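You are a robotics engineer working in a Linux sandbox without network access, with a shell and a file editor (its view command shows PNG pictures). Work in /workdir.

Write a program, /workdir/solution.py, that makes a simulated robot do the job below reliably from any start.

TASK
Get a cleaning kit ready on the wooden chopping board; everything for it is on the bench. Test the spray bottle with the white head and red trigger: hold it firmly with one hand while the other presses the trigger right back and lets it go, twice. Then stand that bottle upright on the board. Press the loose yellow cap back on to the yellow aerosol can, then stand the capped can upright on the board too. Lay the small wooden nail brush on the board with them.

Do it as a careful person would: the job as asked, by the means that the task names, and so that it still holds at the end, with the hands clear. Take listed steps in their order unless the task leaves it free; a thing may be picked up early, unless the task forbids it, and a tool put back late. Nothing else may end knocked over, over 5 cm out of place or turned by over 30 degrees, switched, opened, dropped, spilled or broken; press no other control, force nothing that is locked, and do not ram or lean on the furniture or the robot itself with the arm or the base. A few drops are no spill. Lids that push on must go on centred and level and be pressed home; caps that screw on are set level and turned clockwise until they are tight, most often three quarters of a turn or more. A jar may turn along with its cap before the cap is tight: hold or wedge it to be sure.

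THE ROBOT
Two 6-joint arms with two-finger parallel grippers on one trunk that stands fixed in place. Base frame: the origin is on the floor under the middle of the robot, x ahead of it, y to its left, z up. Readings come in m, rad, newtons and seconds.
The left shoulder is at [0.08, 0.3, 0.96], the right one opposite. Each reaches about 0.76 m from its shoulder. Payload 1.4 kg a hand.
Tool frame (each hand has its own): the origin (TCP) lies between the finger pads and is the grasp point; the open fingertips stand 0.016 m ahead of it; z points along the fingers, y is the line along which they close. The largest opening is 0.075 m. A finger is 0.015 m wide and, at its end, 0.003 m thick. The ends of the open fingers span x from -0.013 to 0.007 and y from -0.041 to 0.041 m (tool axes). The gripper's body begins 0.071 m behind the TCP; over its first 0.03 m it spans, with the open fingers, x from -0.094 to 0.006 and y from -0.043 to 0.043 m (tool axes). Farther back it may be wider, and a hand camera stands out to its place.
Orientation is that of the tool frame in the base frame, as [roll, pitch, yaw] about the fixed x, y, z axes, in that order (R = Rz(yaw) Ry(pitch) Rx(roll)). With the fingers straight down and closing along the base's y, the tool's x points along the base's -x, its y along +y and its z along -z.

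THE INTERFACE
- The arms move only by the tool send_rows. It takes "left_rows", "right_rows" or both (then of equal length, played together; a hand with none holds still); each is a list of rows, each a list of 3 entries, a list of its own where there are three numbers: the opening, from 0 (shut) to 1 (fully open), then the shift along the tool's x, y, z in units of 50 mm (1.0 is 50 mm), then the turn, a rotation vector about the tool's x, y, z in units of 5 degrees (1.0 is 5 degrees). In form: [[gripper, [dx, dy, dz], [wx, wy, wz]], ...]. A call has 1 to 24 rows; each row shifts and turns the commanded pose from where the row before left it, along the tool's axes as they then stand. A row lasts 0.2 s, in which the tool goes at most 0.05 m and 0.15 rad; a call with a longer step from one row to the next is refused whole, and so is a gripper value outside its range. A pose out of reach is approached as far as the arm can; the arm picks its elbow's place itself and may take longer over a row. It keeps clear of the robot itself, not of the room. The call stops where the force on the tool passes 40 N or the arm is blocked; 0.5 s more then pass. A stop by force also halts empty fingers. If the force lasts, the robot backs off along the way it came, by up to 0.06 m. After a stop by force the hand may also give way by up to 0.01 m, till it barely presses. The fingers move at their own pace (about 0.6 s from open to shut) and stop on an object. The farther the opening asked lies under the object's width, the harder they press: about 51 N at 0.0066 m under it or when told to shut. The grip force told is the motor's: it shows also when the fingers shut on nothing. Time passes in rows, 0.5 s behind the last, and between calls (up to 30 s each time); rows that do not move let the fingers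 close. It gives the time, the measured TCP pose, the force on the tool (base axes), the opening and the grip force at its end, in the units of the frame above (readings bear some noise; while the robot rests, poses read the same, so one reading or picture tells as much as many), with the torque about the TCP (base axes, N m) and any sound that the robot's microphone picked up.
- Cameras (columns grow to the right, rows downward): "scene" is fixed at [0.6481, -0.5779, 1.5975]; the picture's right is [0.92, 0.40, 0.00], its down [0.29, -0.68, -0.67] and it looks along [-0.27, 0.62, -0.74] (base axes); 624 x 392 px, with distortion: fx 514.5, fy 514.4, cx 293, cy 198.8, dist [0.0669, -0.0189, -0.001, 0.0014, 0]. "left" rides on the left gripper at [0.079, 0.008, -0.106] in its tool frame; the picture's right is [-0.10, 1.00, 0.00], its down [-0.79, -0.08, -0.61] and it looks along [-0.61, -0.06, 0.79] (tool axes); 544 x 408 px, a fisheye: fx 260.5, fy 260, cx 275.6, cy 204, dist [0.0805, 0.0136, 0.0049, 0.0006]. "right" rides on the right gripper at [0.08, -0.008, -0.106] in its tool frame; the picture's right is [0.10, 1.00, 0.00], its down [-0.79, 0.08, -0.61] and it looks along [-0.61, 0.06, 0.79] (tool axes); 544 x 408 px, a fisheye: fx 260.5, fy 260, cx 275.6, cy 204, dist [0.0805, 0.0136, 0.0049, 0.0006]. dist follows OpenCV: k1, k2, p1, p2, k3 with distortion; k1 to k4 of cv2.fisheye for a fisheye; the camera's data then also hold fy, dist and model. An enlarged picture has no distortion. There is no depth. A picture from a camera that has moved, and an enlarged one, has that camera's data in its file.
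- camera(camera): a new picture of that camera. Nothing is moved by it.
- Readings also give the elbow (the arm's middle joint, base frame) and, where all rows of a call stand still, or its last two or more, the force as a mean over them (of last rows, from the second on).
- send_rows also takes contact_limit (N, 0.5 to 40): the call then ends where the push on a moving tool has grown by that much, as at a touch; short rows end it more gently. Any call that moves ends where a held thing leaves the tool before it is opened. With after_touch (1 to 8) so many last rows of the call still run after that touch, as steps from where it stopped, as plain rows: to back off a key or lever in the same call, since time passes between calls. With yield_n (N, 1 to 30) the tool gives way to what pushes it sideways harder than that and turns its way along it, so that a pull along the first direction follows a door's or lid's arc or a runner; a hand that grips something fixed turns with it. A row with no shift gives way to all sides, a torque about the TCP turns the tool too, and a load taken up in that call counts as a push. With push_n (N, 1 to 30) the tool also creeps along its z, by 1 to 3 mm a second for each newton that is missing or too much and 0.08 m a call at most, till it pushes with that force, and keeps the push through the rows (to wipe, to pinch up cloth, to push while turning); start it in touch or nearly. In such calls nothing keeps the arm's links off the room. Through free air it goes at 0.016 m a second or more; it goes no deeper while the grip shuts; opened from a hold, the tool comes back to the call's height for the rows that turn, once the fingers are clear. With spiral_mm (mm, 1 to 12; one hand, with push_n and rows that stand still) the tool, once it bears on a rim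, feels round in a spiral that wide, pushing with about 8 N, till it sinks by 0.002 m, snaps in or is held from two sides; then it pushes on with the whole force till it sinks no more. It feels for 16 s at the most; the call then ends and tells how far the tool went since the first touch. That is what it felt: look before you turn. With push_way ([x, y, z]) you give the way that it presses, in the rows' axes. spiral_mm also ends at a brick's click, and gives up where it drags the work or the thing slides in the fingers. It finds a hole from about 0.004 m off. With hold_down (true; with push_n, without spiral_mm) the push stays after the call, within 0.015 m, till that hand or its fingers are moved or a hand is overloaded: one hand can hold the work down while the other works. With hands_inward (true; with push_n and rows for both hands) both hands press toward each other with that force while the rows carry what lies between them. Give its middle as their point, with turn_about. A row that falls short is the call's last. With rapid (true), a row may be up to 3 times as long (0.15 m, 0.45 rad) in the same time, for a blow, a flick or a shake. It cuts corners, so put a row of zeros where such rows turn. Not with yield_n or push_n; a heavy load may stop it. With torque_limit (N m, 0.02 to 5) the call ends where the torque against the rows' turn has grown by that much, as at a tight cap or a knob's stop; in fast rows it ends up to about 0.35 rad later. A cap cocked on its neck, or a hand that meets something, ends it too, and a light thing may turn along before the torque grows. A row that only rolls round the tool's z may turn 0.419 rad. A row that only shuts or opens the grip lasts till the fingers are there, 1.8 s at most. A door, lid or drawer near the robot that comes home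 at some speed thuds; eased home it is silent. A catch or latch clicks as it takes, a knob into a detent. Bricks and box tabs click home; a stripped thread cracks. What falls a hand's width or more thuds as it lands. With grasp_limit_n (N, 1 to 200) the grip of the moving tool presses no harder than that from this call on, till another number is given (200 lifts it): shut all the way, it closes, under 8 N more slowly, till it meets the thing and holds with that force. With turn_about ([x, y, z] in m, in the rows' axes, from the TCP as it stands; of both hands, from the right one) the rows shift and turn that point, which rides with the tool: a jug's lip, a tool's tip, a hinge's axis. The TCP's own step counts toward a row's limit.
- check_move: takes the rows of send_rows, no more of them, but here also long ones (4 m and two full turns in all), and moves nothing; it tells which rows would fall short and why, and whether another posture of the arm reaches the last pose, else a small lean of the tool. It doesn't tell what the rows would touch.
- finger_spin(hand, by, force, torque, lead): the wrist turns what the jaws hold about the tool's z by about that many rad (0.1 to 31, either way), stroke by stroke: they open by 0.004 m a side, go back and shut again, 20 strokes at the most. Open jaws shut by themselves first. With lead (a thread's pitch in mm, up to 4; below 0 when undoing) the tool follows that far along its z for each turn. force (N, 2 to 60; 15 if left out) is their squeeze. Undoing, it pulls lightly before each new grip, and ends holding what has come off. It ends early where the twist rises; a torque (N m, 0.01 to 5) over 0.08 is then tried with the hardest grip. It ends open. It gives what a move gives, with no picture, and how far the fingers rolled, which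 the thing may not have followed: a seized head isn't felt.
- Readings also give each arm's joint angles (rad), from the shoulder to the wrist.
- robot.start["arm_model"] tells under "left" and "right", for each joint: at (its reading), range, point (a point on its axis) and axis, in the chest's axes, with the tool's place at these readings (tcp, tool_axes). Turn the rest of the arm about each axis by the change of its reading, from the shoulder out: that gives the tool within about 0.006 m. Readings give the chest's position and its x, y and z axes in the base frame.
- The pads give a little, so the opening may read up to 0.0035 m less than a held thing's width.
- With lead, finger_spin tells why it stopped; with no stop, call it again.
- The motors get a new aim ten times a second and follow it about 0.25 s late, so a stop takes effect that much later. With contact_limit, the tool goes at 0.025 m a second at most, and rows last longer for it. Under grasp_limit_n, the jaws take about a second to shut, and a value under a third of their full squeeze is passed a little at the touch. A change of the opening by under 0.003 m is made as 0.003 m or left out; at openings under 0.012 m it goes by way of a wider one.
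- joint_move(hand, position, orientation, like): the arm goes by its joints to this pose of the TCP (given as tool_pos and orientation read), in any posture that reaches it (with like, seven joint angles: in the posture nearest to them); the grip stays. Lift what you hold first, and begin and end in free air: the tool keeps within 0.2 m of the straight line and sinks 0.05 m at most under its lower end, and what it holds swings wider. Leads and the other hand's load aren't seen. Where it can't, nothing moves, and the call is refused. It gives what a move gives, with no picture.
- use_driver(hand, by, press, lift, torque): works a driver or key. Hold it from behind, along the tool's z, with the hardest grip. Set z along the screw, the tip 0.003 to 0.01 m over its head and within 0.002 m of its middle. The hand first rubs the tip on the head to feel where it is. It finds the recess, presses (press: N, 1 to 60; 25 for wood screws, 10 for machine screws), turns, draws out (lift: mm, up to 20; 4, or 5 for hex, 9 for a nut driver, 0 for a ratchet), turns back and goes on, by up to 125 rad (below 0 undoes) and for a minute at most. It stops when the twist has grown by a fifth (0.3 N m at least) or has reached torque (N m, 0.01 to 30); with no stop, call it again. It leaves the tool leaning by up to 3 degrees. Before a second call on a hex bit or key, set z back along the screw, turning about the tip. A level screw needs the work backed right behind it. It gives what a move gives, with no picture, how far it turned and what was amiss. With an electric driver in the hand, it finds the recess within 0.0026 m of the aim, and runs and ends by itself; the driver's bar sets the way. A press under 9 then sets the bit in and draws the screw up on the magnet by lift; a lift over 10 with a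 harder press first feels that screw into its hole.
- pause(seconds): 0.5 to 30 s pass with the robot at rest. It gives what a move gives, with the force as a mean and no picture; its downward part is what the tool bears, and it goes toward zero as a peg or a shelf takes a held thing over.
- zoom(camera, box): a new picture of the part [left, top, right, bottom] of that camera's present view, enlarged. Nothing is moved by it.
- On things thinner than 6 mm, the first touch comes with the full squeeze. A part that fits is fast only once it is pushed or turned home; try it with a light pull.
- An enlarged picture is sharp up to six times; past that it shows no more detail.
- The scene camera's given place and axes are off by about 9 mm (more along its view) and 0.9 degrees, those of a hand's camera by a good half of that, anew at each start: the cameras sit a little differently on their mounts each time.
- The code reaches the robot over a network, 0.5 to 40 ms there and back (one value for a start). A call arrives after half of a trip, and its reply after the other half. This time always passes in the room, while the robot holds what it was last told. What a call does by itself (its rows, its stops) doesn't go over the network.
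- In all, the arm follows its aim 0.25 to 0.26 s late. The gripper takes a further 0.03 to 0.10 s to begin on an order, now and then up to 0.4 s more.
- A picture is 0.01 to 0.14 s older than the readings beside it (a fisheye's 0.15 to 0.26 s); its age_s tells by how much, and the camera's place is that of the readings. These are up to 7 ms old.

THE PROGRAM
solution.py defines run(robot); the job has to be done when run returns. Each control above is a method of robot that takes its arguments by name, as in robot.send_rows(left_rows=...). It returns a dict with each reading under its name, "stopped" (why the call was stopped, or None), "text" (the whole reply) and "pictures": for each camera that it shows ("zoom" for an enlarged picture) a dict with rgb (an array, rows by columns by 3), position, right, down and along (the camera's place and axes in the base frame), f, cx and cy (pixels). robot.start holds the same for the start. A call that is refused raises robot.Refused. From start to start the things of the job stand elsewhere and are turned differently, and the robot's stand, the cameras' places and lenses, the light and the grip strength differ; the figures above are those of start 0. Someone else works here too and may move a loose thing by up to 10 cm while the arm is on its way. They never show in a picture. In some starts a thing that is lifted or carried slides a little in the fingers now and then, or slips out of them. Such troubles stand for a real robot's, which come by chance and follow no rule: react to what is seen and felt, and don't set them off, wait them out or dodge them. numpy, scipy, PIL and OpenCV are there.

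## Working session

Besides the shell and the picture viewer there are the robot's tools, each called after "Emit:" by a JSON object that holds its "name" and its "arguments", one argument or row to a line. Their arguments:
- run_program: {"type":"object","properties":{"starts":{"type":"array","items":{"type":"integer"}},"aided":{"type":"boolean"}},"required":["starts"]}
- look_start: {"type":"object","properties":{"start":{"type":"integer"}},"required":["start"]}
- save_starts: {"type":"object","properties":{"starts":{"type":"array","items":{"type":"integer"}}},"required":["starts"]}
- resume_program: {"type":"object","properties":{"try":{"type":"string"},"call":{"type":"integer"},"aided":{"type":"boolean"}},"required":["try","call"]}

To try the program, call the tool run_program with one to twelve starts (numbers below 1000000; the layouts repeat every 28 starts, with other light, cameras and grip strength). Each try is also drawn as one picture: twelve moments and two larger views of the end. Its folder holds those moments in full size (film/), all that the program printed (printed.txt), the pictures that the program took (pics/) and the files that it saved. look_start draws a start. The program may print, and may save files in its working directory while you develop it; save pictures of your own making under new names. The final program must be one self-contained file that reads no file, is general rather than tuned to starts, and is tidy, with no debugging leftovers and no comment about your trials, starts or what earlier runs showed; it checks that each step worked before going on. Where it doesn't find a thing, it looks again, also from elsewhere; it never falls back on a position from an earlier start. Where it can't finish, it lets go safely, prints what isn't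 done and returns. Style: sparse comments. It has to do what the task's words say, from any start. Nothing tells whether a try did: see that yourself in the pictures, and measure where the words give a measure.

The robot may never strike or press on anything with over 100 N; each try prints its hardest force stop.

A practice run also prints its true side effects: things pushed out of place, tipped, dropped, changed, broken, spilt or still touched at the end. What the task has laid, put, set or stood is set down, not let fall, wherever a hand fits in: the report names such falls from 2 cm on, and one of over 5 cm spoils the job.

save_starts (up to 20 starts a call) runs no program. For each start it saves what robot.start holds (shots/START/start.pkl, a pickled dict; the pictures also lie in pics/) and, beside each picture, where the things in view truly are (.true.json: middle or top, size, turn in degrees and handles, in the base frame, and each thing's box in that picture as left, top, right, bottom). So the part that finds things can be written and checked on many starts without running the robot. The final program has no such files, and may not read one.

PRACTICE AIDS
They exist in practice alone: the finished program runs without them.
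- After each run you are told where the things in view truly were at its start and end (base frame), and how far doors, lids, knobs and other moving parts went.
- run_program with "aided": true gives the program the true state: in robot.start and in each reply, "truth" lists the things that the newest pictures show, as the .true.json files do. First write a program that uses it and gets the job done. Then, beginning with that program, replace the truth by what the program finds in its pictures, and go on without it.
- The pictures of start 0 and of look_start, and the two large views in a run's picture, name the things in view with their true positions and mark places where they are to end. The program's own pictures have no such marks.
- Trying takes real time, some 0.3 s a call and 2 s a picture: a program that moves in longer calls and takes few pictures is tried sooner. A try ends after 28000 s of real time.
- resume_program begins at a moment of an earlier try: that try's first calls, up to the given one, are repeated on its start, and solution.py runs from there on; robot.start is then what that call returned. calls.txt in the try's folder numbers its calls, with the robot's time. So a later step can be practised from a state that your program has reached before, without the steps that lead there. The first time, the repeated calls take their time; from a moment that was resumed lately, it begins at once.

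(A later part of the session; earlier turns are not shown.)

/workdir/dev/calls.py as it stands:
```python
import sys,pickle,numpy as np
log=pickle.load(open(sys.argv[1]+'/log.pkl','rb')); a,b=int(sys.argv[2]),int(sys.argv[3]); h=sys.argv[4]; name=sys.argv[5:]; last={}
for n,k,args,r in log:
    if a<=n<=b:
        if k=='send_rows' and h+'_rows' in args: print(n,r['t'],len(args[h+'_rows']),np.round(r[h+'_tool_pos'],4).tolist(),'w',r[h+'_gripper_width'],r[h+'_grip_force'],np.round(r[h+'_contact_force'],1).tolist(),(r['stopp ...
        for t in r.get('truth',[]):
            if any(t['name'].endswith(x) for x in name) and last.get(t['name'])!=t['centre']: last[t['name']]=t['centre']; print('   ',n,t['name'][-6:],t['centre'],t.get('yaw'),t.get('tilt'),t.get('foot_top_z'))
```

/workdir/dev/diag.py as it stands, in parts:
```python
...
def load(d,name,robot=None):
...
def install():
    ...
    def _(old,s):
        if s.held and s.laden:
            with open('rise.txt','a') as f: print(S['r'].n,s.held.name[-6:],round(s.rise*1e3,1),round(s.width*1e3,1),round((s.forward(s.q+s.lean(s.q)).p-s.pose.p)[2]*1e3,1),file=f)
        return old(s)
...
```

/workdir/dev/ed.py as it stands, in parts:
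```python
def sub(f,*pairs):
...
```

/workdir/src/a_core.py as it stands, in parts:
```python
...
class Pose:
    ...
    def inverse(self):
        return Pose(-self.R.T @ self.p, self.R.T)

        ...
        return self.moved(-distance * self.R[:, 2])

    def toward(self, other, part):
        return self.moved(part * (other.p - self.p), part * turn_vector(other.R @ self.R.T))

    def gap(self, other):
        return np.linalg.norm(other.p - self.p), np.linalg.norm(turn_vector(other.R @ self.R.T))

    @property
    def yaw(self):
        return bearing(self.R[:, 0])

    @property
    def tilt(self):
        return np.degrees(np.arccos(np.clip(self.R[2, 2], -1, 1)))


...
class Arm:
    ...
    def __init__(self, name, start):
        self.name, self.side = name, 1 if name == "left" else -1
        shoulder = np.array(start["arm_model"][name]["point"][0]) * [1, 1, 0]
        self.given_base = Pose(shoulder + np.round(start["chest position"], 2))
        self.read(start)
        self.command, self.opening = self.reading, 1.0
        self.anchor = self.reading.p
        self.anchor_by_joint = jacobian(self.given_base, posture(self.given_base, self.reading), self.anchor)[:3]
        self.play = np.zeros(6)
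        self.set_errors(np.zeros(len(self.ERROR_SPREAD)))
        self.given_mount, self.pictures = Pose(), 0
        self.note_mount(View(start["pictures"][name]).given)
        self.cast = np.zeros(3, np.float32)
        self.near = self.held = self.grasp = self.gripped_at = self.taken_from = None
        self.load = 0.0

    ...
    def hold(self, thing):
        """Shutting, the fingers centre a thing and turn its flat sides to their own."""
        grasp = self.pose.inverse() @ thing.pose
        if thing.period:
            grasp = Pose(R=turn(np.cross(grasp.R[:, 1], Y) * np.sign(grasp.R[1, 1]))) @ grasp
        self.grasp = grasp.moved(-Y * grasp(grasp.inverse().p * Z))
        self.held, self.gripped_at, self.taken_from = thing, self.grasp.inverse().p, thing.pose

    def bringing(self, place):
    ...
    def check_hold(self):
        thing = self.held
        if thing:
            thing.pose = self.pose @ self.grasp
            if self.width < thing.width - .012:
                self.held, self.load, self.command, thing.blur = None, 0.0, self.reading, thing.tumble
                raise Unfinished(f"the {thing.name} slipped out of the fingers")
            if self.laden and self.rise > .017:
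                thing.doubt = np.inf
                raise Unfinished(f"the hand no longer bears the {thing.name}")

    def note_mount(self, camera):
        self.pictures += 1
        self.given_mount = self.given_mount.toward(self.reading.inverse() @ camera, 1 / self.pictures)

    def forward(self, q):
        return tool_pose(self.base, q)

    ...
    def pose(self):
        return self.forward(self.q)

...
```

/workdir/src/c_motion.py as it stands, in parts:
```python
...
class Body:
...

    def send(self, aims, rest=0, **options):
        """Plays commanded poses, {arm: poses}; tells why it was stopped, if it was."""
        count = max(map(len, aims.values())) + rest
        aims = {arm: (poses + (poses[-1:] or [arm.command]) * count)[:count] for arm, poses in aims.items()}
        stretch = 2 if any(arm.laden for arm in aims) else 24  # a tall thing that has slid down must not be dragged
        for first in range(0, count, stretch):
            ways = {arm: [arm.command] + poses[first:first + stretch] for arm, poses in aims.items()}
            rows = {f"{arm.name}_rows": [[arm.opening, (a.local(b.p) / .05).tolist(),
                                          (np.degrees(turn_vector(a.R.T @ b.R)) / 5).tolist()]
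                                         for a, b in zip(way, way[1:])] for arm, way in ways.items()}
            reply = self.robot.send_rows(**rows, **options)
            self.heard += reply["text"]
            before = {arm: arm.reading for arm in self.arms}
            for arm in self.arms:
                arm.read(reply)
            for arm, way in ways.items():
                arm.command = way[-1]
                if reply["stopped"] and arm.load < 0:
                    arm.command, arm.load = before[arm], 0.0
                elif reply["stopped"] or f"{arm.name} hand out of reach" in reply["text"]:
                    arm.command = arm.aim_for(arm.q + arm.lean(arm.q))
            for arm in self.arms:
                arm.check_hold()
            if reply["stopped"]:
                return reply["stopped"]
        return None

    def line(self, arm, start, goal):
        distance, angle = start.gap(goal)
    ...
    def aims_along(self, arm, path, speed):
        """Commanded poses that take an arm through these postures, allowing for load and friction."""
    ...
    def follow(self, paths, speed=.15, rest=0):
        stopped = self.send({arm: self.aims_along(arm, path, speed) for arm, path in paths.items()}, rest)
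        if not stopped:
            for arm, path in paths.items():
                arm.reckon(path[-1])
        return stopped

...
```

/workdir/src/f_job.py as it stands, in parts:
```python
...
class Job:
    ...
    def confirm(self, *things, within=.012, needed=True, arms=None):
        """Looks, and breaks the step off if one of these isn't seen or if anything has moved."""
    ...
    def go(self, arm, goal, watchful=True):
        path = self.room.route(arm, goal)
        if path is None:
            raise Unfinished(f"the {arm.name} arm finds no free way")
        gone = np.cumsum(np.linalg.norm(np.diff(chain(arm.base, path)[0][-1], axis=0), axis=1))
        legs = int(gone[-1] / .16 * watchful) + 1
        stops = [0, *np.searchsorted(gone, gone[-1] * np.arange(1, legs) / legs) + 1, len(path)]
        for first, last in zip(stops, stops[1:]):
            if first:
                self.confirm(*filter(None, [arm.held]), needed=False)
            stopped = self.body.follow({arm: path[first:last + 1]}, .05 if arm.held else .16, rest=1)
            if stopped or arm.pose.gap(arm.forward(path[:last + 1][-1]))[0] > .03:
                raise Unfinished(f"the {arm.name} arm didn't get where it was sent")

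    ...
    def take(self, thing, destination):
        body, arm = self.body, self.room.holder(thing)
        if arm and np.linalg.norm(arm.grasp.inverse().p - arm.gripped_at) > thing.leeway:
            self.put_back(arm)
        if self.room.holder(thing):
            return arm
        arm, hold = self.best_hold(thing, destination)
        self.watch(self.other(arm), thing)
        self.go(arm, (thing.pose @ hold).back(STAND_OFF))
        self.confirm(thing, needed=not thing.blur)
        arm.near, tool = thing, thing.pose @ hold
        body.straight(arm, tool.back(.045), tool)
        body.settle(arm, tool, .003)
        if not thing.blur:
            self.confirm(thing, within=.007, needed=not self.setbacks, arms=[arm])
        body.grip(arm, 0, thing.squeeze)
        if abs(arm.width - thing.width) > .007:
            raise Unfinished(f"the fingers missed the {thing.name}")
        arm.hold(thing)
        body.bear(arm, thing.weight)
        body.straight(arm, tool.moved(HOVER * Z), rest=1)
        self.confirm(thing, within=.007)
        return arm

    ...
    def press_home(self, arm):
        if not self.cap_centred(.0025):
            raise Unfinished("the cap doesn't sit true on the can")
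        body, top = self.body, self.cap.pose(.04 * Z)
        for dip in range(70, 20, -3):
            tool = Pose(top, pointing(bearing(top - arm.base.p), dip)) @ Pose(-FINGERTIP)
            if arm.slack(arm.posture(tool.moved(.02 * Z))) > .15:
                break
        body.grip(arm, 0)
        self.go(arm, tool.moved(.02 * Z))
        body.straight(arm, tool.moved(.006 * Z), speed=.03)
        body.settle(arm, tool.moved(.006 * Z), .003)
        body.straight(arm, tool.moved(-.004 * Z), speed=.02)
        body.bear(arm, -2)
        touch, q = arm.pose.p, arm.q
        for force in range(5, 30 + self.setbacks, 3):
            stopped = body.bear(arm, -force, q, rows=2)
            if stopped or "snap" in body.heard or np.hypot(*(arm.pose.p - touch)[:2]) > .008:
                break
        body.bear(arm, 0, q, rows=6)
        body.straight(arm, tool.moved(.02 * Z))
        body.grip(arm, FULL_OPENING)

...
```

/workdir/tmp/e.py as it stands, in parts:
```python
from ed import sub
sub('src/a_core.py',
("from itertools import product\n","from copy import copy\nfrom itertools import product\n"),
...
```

```bash
cd /workdir && sed -n 17,62p runs/028_start120/out.txt | cut -c1-170; awk '$2=="bottle" && $1<235' runs/028_start120/rise.txt | awk '{printf "%s:%s/%s ", $1,$3,$4}'; echo; dev/py dev/calls.py runs/028_start120 107 113 right bottle;  dev/py dev/calls.py runs/028_start120 135 141 right bottle;  dev/py dev/calls.py runs/028_start120 160 166 right bottle; for s in 92 109 120; do awk '$2=="can"' runs/028_start$s/rise.txt | awk '{printf "%s:%s ", $1,int($3)}'; echo; done
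```

```text
  99 go<take<test_bottle:  (can 0.57/220 tle 0.70/435 cap 0.70/60 ush 0.00/0 ard 0.84/135)
  103 take<test_bottle: | SPRAY BOTTLE s0.71 n577 d1.6 m3 e[1 1 -2] y0  (can 0.56/158 cap 0.74/86 ush 0.00/0 ard 0.89/157)
  106 take<test_bottle: | SPRAY BOTTLE s0.66 n194 d1.8 m1 e[3 1 -2] y1  (can 0.00/0 cap 0.36/10 ush 0.00/0 ard 0.65/35)
   !! 112 ['stopped in row 1 (right hand): the held thing left the tool; the commanded pose is now the measured one']
Trying again: the spray bottle slipped out of the fingers.
      search spray bottle (0.14,) True [-0.031 -0.005 -0.   ] e[1 -0 -1] y-2
  121 look_for_missing<recover: | SPRAY BOTTLE s0.01 n585 d6.0 m31 e[1 -0 -1] y-2  (can 0.56/385 cap 0.82/122 ush 0.64/74 ard 0.78/276)
      search spray bottle (0.14,) True [0. 0. 0.] e[1 -0 -1] y-2
  125 go<take<test_bottle:  (can 0.65/327 tle 0.66/523 cap 0.80/90 ush 0.62/53 ard 0.78/237)
  129 take<test_bottle: | SPRAY BOTTLE s0.71 n572 d1.6 m2 e[2 2 -2] y-1  (can 0.67/214 cap 0.77/93 ush 0.00/0 ard 0.90/158)
  134 take<test_bottle: | SPRAY BOTTLE s0.63 n192 d1.8 m2 e[3 2 -1] y0  (can 0.00/0 cap 0.47/15 ush 0.00/0 ard 0.70/45)
   !! 140 ['stopped in row 1 (right hand): the held thing left the tool; the commanded pose is now the measured one']
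Trying again: the spray bottle slipped out of the fingers.
      search spray bottle (0.14,) True [-0.039 -0.004 -0.   ] e[0 -1 -1] y-1
  149 look_for_missing<recover: | SPRAY BOTTLE s0.07 n582 d5.9 m39 e[0 -1 -1] y-1  (can 0.57/394 cap 0.81/93 ush 0.64/74 ard 0.79/275)
      search spray bottle (0.14,) True [0. 0. 0.] e[0 -1 -1] y-1
  153 go<take<test_bottle:  (can 0.64/337 tle 0.61/513 cap 0.80/73 ush 0.55/74 ard 0.77/254)
  157 take<test_bottle: | SPRAY BOTTLE s0.73 n578 d1.5 m2 e[1 1 -1] y0  (can 0.68/250 cap 0.74/72 ush 0.00/0 ard 0.87/177)
  160 take<test_bottle: | SPRAY BOTTLE s0.60 n196 d1.8 m2 e[3 1 -1] y1  (can 0.44/63 cap 0.62/27 ush 0.00/0 ard 0.73/56)
   !! 165 ['stopped in row 1 (right hand): the held thing left the tool; the commanded pose is now the measured one']
  168 take<test_bottle: | SPRAY BOTTLE* s0.09 n407 dinf m0 e[28 2 31] y-2 tilt 2/0  (can 0.56/51 cap 0.35/45 ush 0.00/0 ard 0.89/140)
Trying again: the spray bottle isn't seen well.
  172 look_for_missing<recover: | SPRAY BOTTLE* s0.10 n414 dinf m0 e[28 2 30] y-2 tilt 2/0  (can 0.55/52 cap 0.41/46 ush 0.00/0 ard 0.88/130)
  176 look_for_missing<recover: | SPRAY BOTTLE* s0.06 n392 dinf m0 e[28 2 30] y-2 tilt 2/0  (can 0.56/59 cap 0.48/60 ush 0.00/0 ard 0.86/98)
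  179 look_for_missing<recover: | SPRAY BOTTLE* s0.05 n400 dinf m0 e[28 2 30] y-2 tilt 2/0  (can 0.57/59 cap 0.50/60 ush 0.00/0 ard 0.87/98)
  183 look_for_missing<recover: | SPRAY BOTTLE* s0.06 n392 dinf m0 e[28 2 30] y-2 tilt 2/0  (can 0.51/66 cap 0.46/53 ush 0.54/74 ard 0.86/223)
Trying again: the hand no longer bears the spray bottle.
      search cap (0.14,) False  e[-2 0 -1]
  190 look_for_missing<recover: | SPRAY BOTTLE* s0.06 n388 dinf m0 e[28 2 30] y-1 tilt 3/0  (can 0.50/33 cap 0.21/62 ush 0.00/0 ard 0.87/120)
  194 look_for_missing<recover: | SPRAY BOTTLE* s0.06 n401 dinf m0 e[29 2 31] y-1 tilt 3/0  (can 0.57/53 cap 0.40/40 ush 0.00/0 ard 0.87/105)
  197 look_for_missing<recover: | SPRAY BOTTLE* s0.05 n403 dinf m0 e[29 2 31] y-1 tilt 3/0  (can 0.57/53 cap 0.40/40 ush 0.00/0 ard 0.87/104)
      search cap (0.14,) False  e[-2 0 -1]
  202 look_for_missing<recover: | SPRAY BOTTLE* s0.07 n390 dinf m0 e[29 2 31] y-1 tilt 3/0  (can 0.53/45 cap 0.32/62 ush 0.70/59 ard 0.86/215)
Trying again: the hand no longer bears the spray bottle.
  208 look_for_missing<recover: | SPRAY BOTTLE* s0.49 n308 d1.9 m42 e[3 1 -1] y-0 tilt 1/0  (can 0.30/28 cap 0.58/33 ush 0.00/0 ard 0.86/115)
  212 look_for_missing<recover: | CAP s0.63 n36 d4.3 m1 e[-1 0 -1]  (can 0.39/25 ush 0.00/0 ard 0.87/131)
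      search cap (0.14,) False  e[-1 0 -1]
  216 look_for_missing<recover: | CAP s0.66 n41 d3.9 m1 e[-1 0 -1]  (can 0.48/42 ush 0.00/0 ard 0.87/105)
  226 take<test_bottle: | SPRAY BOTTLE s0.72 n605 d1.2 m2 e[2 2 -1] y-1  (can 0.65/309 cap 0.81/76 ush 0.00/0 ard 0.89/186)
  230 take<test_bottle: | SPRAY BOTTLE s0.62 n190 d1.8 m2 e[3 2 -1] y-0  (can 0.48/71 cap 0.68/33 ush 0.00/0 ard 0.74/61)
  239 take<test_bottle: | SPRAY BOTTLE* s0.64 n420 d1.9 m1 e[2 1 -1] y0 tilt 2/1  (can 0.59/118 cap 0.66/44 ush 0.00/0 ard 0.90/152)
  248 go<test_bottle: | SPRAY BOTTLE* s0.59 n382 d1.9 m2 e[3 0 -3] y-0 tilt 2/2  (can 0.51/104 cap 0.64/33 ush 0.00/0 ard 0.83/147)
  257 test_bottle: | SPRAY BOTTLE* s0.63 n350 d1.9 m1 e[3 -1 -4] y-1 tilt 0/1  (can 0.58/143 cap 0.62/62 ush 0.36/9 ard 0.81/118)
  260 go<test_bottle:  (can 0.65/130 cap 0.64/62 ush 0.28/8 ard 0.63/29)
  263 go<test_bottle:  (can 0.74/130 cap 0.00/0 ush 0.36/9 ard 0.63/30)
  265 test_bottle: | SPRAY BOTTLE* s0.67 n205 d2.1 m3 e[2 -1 -1] y0 tilt 1/1  (can 0.53/25 cap 0.00/0 ush 0.00/0 ard 0.00/0)
108:10.0/52.5 109:1.0/52.5 110:-17.0/52.5 111:2.3/48.1 112:0.0/40.7 136:4.7/52.5 137:0.4/52.5 138:-14.5/52.5 139:0.2/53.8 140:0.0/36.7 162:8.5/52.5 163:0.8/52.5 164:4.2/48.1 165:0.0/42.2 169:0.1/42.2 173:0.1/42.2 180:0.1/42.2 184:11.1/42.2 185:22.2/42.2 186:22.2/42.2 191:22.2/42.2 198:22.3/42.2 203:10.5/42.2 204:22.0/42.2 205:21.7/42.2 209:20.0/42.2 213:20.0/42.2 217:4.8/42.2 232:4.6/52.5 233:0.3/52.5 234:-14.7/52.5 
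107 105.7 4 [0.6065, -0.146, 0.9478] w 0.0525 26.4 [0.2, 0.1, 1.2] 
    107 bottle [0.614, -0.146, 0.954] 2.0 0 [0.855, 1.054]
108 106.6 2 [0.6068, -0.1463, 0.9486] w 0.0525 26.3 [2.1, 0.1, -0.9] 
109 107.3 1 [0.607, -0.1466, 0.9488] w 0.0525 26.6 [2.2, 0.6, -1.6] 
    109 bottle [0.614, -0.146, 0.955] 2.0 0 [0.855, 1.054]
110 108.2 2 [0.6042, -0.147, 0.9537] w 0.0525 26.5 [1.0, 0.9, -5.5] 
    110 bottle [0.612, -0.147, 0.958] 2.0 1 [0.857, 1.059]
111 109.2 2 [0.6092, -0.145, 0.9859] w 0.0481 0.0 [-1.9, -1.6, -2.2] 
    111 bottle [0.612, -0.146, 0.96] 1.0 9 [0.854, 1.066]
112 109.9 1 [0.6118, -0.1452, 0.9916] w 0.0407 25.9 [1.4, 0.1, -0.2] stopped in row 1 (right hand):
    112 bottle [0.594, -0.146, 0.955] 2.0 1 [0.854, 1.056]
113 111.0 3 [0.6118, -0.1454, 0.9912] w 0.0405 27.7 [-0.1, 0.1, 0.2] 
135 133.1 4 [0.5865, -0.1474, 0.9514] w 0.0525 25.4 [3.3, 1.7, -0.1] 
    135 bottle [0.592, -0.148, 0.954] 2.0 0 [0.855, 1.054]
136 134.1 2 [0.5865, -0.1472, 0.9514] w 0.0525 25.4 [1.4, -0.3, 0.9] 
137 134.8 1 [0.5869, -0.1479, 0.9518] w 0.0525 25.8 [-0.7, -0.4, -1.3] 
138 135.7 2 [0.5867, -0.1479, 0.9587] w 0.0525 25.5 [0.0, 0.1, -6.0] 
    138 bottle [0.592, -0.148, 0.96] 2.0 1 [0.86, 1.061]
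139 136.7 2 [0.5893, -0.1464, 0.9863] w 0.0538 0.0 [1.6, -0.1, -3.6] 
    139 bottle [0.587, -0.147, 0.96] 1.0 9 [0.854, 1.066]
140 137.6 1 [0.591, -0.1462, 0.9968] w 0.0367 25.4 [-3.5, -1.3, 0.3] stopped in row 1 (right hand):
    140 bottle [0.563, -0.148, 0.955] 1.0 0 [0.855, 1.055]
141 138.7 3 [0.591, -0.1463, 0.9969] w 0.0365 26.4 [-0.3, -0.1, 0.3] 
    160 bottle [0.563, -0.148, 0.954] 1.0 0 [0.855, 1.054]
161 159.5 4 [0.5582, -0.1472, 0.9527] w 0.0525 26.3 [-3.6, -1.4, 1.2] 
    161 bottle [0.563, -0.147, 0.954] 0.0 0 [0.855, 1.054]
162 160.4 2 [0.5582, -0.1471, 0.9534] w 0.0525 26.2 [-1.8, -0.4, -2.3] 
163 161.1 1 [0.5582, -0.1467, 0.9535] w 0.0525 26.2 [-2.7, -1.1, -1.5] 
164 162.0 2 [0.562, -0.1478, 0.9827] w 0.0481 0.1 [-4.4, -1.0, -1.6] 
    164 bottle [0.552, -0.147, 0.958] 0.0 5 [0.854, 1.061]
165 163.2 2 [0.5622, -0.148, 0.9852] w 0.0422 25.4 [0.5, -0.6, 0.2] stopped in row 1 (right hand):
    165 bottle [0.542, -0.148, 0.955] 3.0 0 [0.855, 1.055]
46:16 47:2 48:-15 49:-12 53:-2 54:-3 55:-4 56:-4 57:-1 58:-2 59:-3 60:-2 64:-2 65:0 66:0 67:-4 68:-3 69:-3 70:-4 71:-4 75:-4 76:-3 77:-2 78:-2 79:-3 80:-3 81:0 82:0 86:6 87:6 88:10 245:11 246:1 247:-11 248:-10 249:-10 253:-9 257:0 258:-3 259:-3 260:-2 261:-3 262:0 263:0 264:-1 265:0 269:-2 270:0 271:0 272:0 273:-2 274:-1 275:0 276:0 277:0 281:3 282:3 283:3 284:4 285:5 286:5 287:4 288:4 292:7 293:10 294:10 
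46:16 47:2 48:-12 49:-11 53:-3 54:0 55:-1 56:-3 57:-2 58:-4 59:0 60:0 61:1 62:1 66:2 67:-4 68:-3 69:-2 70:-1 71:-2 72:-5 73:-4 74:-4 78:6 79:5 80:9 238:12 239:1 240:-12 241:-10 242:-10 246:-9 250:0 251:0 252:-1 253:-2 254:-4 255:-1 256:0 257:-1 261:1 262:2 263:2 264:3 265:4 266:3 267:4 271:2 272:3 273:2 274:3 275:3 276:3 277:3 281:3 282:3 283:4 284:5 285:4 286:5 287:4 291:8 292:10 293:11 
46:16 47:2 48:-16 49:-14 53:-3 54:0 55:-1 56:-2 57:-2 58:0 59:0 60:0 64:-1 65:0 66:0 67:2 68:2 69:2 70:3 71:2 75:1 76:-8 77:-5 78:-6 79:-5 80:-6 81:-3 82:-3 86:6 87:6 88:9 371:11 372:1 373:-10 374:-10 375:-10 379:-9 383:0 384:0 385:-2 386:-2 387:-2 388:-2 389:-1 390:0 391:0 392:0 396:0 397:0 398:-2 399:3 400:1 401:0 402:2 403:3 404:2 408:2 409:0 410:-2 411:0 412:3 413:4 414:1 415:4 416:2 420:3 421:8 422:9 
```

```bash
cd /workdir && sed -n 88,104p runs/028_start120/out.txt | cut -c1-170; cat > tmp/e1.py <<'E'
import sys; sys.path.insert(0,'dev')
from ed import sub
sub('src/c_motion.py',
("def send(self, aims, rest=0, **options):","def send(self, aims, rest=0, feeling=False, **options):"),
("        count = max(map(len, aims.values())) + rest\n","        count, stretch = max(map(len, aims.values())) + rest, 2 if feeling else 24\n"),
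("""        stretch = 2 if any(arm.laden for arm in aims) else 24  # a tall thing that has slid down must not be dragged
""",""),
("""                return reply["stopped"]
""","""                return reply["stopped"]
            if feeling and any(arm.rise > .017 for arm in aims):
                return "the load has come to rest"
"""),
("""        stopped = self.send({arm: self.aims_along(arm, path, speed) for arm, path in paths.items()}, rest)
""","""        \"\"\"A heavy load is felt for all the way, lest it slide down and be dragged over.\"\"\"
        aims = {arm: self.aims_along(arm, path, speed) for arm, path in paths.items()}
        stopped = self.send(aims, rest, feeling=any(arm.load > 1 for arm in paths))
"""))
sub('src/a_core.py',
(("""            if self.laden and""","\n    def note_mount"),""),
(("""    @property
    def laden""","""    @property
    def rise"""),""),
("if self.width < thing.width - .012:","if self.width < self.gripped_width - .006:"),
("        self.held, self.gripped_at, self.taken_from = thing, self.grasp.inverse().p, thing.pose\n",
 "        self.held, self.taken_from = thing, thing.pose\n        self.gripped_at, self.gripped_width = self.grasp.inverse().p, self.width\n"),
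("self.gripped_at = self.taken_from = None","self.gripped_at = self.gripped_width = self.taken_from = None"))
sub('src/f_job.py',
("needed=not self.setbacks, arms","needed=False, arms"),
("""        for first, last in zip(stops, stops[1:]):
            if first:
                self.confirm(*filter(None, [arm.held]), needed=False)
            stopped = self.body.follow({arm: path[first:last + 1]}, .05 if arm.held else .16, rest=1)
            if stopped or arm.pose.gap(arm.forward(path[:last + 1][-1]))[0] > .03:
""","""        load = [arm.held] if arm.held else []
        for first, last in zip(stops, stops[1:]):
            if first:
                self.confirm(*load, needed=False)
            stopped = self.body.follow({arm: path[first:last + 1]}, .05 if load else .16, rest=1)
            if stopped or arm.pose.gap(arm.forward(path[:last + 1][-1]))[0] > .03:
                self.confirm(*load)
"""))
sub('dev/diag.py',("s.held and s.laden","s.held and s.load>1"))
E
python3 tmp/e1.py && dev/py -c "import main" && sed -n '/def hold/,/def note_mount/p' src/a_core.py; python3 - <<'E'
# width drift while holding, over all logged runs
import glob,pickle,numpy as np
out={}
for d in sorted(glob.glob('/workdir/runs/02[1-8]_*')):
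    try: log=pickle.load(open(d+'/log.pkl','rb'))
    except Exception: continue
    held={}
    for n,k,a,r in log:
        if k!='send_rows': continue
        for h in('left','right'):
            w=r[h+'_gripper_width']
            if h+'_rows' in a:
                if a[h+'_rows'][-1][0]>0:
                    if h in held: nm,w0,m=held.pop(h); out.setdefault(nm,[]).append((round(w0*1e3,1),round((m-w0)*1e3,1)))
                    continue
                if 'grasp_limit_n' in a and w>.02 and 'click' not in r['text']: held[h]=[{15:'cap',30:'bottle'}.get(a['grasp_limit_n'],'brush' if w<.045 else 'can'),w,w]
            if h in held: held[h][2]=min(held[h][2],w)
for k,v in out.items(): v=np.array(v); print(k,len(v),v[:,0].min(),v[:,0].max(),np.sort(v[:,1])[:10])
E
```

```text
  429 set_down<put_on_board: | CAN s0.82 n402 d1.5 m1 e[2 0 -1]  (tle 0.50/268 ush 0.80/148 ard 0.89/194)
== lay the nail brush on the board 429 380.5
  433 go<take<put_on_board:  (can 0.66/443 tle 0.43/209 ush 0.73/137 ard 0.88/320)
      search nail brush (0.14,) True [0.008 0.004 0.   ] e[-47 -19 -2] y-1
  438 take<put_on_board: | NAIL BRUSH s0.09 n142 d5.8 m9 e[-47 -19 -2] y-1  (can 0.58/296 tle 0.42/342 ard 0.81/264)
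Trying again: the nail brush isn't seen well.
      search nail brush (0.14,) True [ 0.077  0.03  -0.   ] e[-3 -2 -2] y-3
  444 look_for_missing<recover: | NAIL BRUSH s0.06 n144 d7.0 m83 e[-3 -2 -2] y-3  (can 0.59/478 tle 0.42/242 ard 0.86/323)
      search nail brush (0.14,) True [0. 0. 0.] e[-3 -2 -2] y-3
  448 go<take<put_on_board:  (can 0.68/494 tle 0.48/388 ush 0.45/103 ard 0.85/320)
  451 go<take<put_on_board:  (can 0.62/313 tle 0.50/435 ush 0.46/105 ard 0.81/260)
  456 take<put_on_board: | NAIL BRUSH s0.72 n105 d2.1 m3 e[-0 -3 -2] y0  (can 0.58/248 tle 0.40/247 ard 0.78/230)
  459 take<put_on_board: | NAIL BRUSH s0.67 n59 d2.4 m3 e[2 -2 -3] y1  (can 0.00/0 tle 0.00/0 ard 0.64/39)
  466 take<put_on_board: | NAIL BRUSH* s0.72 n46 d2.6 m2 e[1 -1 -1] y1 tilt 0/1  (can 0.58/248 tle 0.45/219 ard 0.78/200)
  471 put_on_board: | BOARD s0.84 n227 d2.1 m1 e[-1 -0 -2] y0  (can 0.46/246 tle 0.52/287)
  476 go<set_down<put_on_board: | NAIL BRUSH* s0.74 n51 d2.6 m1 e[1 -4 0] y-1 tilt 1/2  (can 0.44/246 tle 0.53/328 ard 0.75/210)
  481 set_down<put_on_board: | NAIL BRUSH* s0.74 n49 d2.6 m2 e[1 -3 2] y-1 tilt 1/1  (can 0.52/325 tle 0.50/365 ard 0.62/202)
    def hold(self, thing):
        """Shutting, the fingers centre a thing and turn its flat sides to their own."""
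        grasp = self.pose.inverse() @ thing.pose
        if thing.period:
            grasp = Pose(R=turn(np.cross(grasp.R[:, 1], Y) * np.sign(grasp.R[1, 1]))) @ grasp
        self.grasp = grasp.moved(-Y * grasp(grasp.inverse().p * Z))
        self.held, self.taken_from = thing, thing.pose
        self.gripped_at, self.gripped_width = self.grasp.inverse().p, self.width

    def bringing(self, place):
        return place @ self.grasp.inverse()

    def check_hold(self):
        thing = self.held
        if thing:
            thing.pose = self.pose @ self.grasp
            if self.width < self.gripped_width - .006:
                self.held, self.load, self.command, thing.blur = None, 0.0, self.reading, thing.tumble
                raise Unfinished(f"the {thing.name} slipped out of the fingers")

    def note_mount(self, camera):
can 77 54.6 55.5 [-55.   -1.7  -1.5  -0.2  -0.2  -0.2  -0.2  -0.2  -0.2  -0.2]
bottle 41 52.0 54.1 [-16.  -15.5 -12.  -10.3  -1.   -0.9  -0.3  -0.2  -0.1   0. ]
cap 33 55.0 56.4 [-1.1 -1.  -1.  -1.  -0.9 -0.9 -0.8 -0.1 -0.1  0. ]
brush 34 33.3 36.6 [-35.3 -35.   -0.3  -0.2  -0.2  -0.2   0.    0.    0.    0. ]
```

```bash
cd /workdir && cat runs/*/out.txt 2>/dev/null | grep '!!' | grep -v -E "heard: (click|snap)'\]" | sed -E 's/^ *!! [0-9]+ //; s/[0-9.]+/N/g' | cut -c1-330 | sort | uniq -c | sort -rn | head -14
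```

```text
     97 ['stops so far: N']
     10 ['stopped in row N (right hand): the held thing left the tool; the commanded pose is now the measured one']
      4 ['stopped in row N (left hand): the held thing left the tool; the commanded pose is now the measured one']
      4 ['heard: thud']
      1 ['stops so far: N', 'stopped in row N (right hand): the arm was blocked (hand on something outside); the commanded pose is now the measured one']
      1 ['right hand out of reach, approached as far as the arm can: row N (row N: the arm would meet the other arm; short by N m and N rad)']
      1 ['left hand out of reach, approached as far as the arm can: row N (row N: the arm would meet the other arm; short by N m and N rad)']
      1 ['heard: thud, thud, thud']
      1 ['heard: thud', 'stopped in row N (right hand): the held thing left the tool; the commanded pose is now the measured one']
      1 ['heard: snap', 'stops so far: N']
      1 ['heard: snap', 'stops so far: N', 'stopped in row N (right hand): the arm was blocked (hand on something outside); the commanded pose is now the measured one']
      1 ["right hand out of reach, approached as far as the arm can: row N (row N: the arm can't take that pose from this posture; short by N m and N rad)"]
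```

```bash
cd /workdir && cat > tmp/e1.py <<'E'
import sys; sys.path.insert(0,'dev')
from ed import sub
sub('src/c_motion.py',
("""                elif reply["stopped"] or f""","""                elif "left the tool" in reply["text"]:
                    arm.command = arm.reading
                elif reply["stopped"] or f"""))
sub('src/a_core.py',
("self.gripped_width - .006:","self.gripped_width - .004 - thing.blur:"),
("self.held, self.load, self.command, thing.blur = None, 0.0, self.reading, thing.tumble","self.held, self.load, thing.blur = None, 0.0, thing.tumble"))
sub('src/f_job.py',("tries=8","tries=12"),("range(5, 30 + self.setbacks, 3)","range(5, min(30 + self.setbacks, 36), 3)"))
E
python3 tmp/e1.py && dev/py -c "import main" && cat solution.py
```

```text
import sys; sys.path.insert(0,'/workdir/dev')
from diag import run
```

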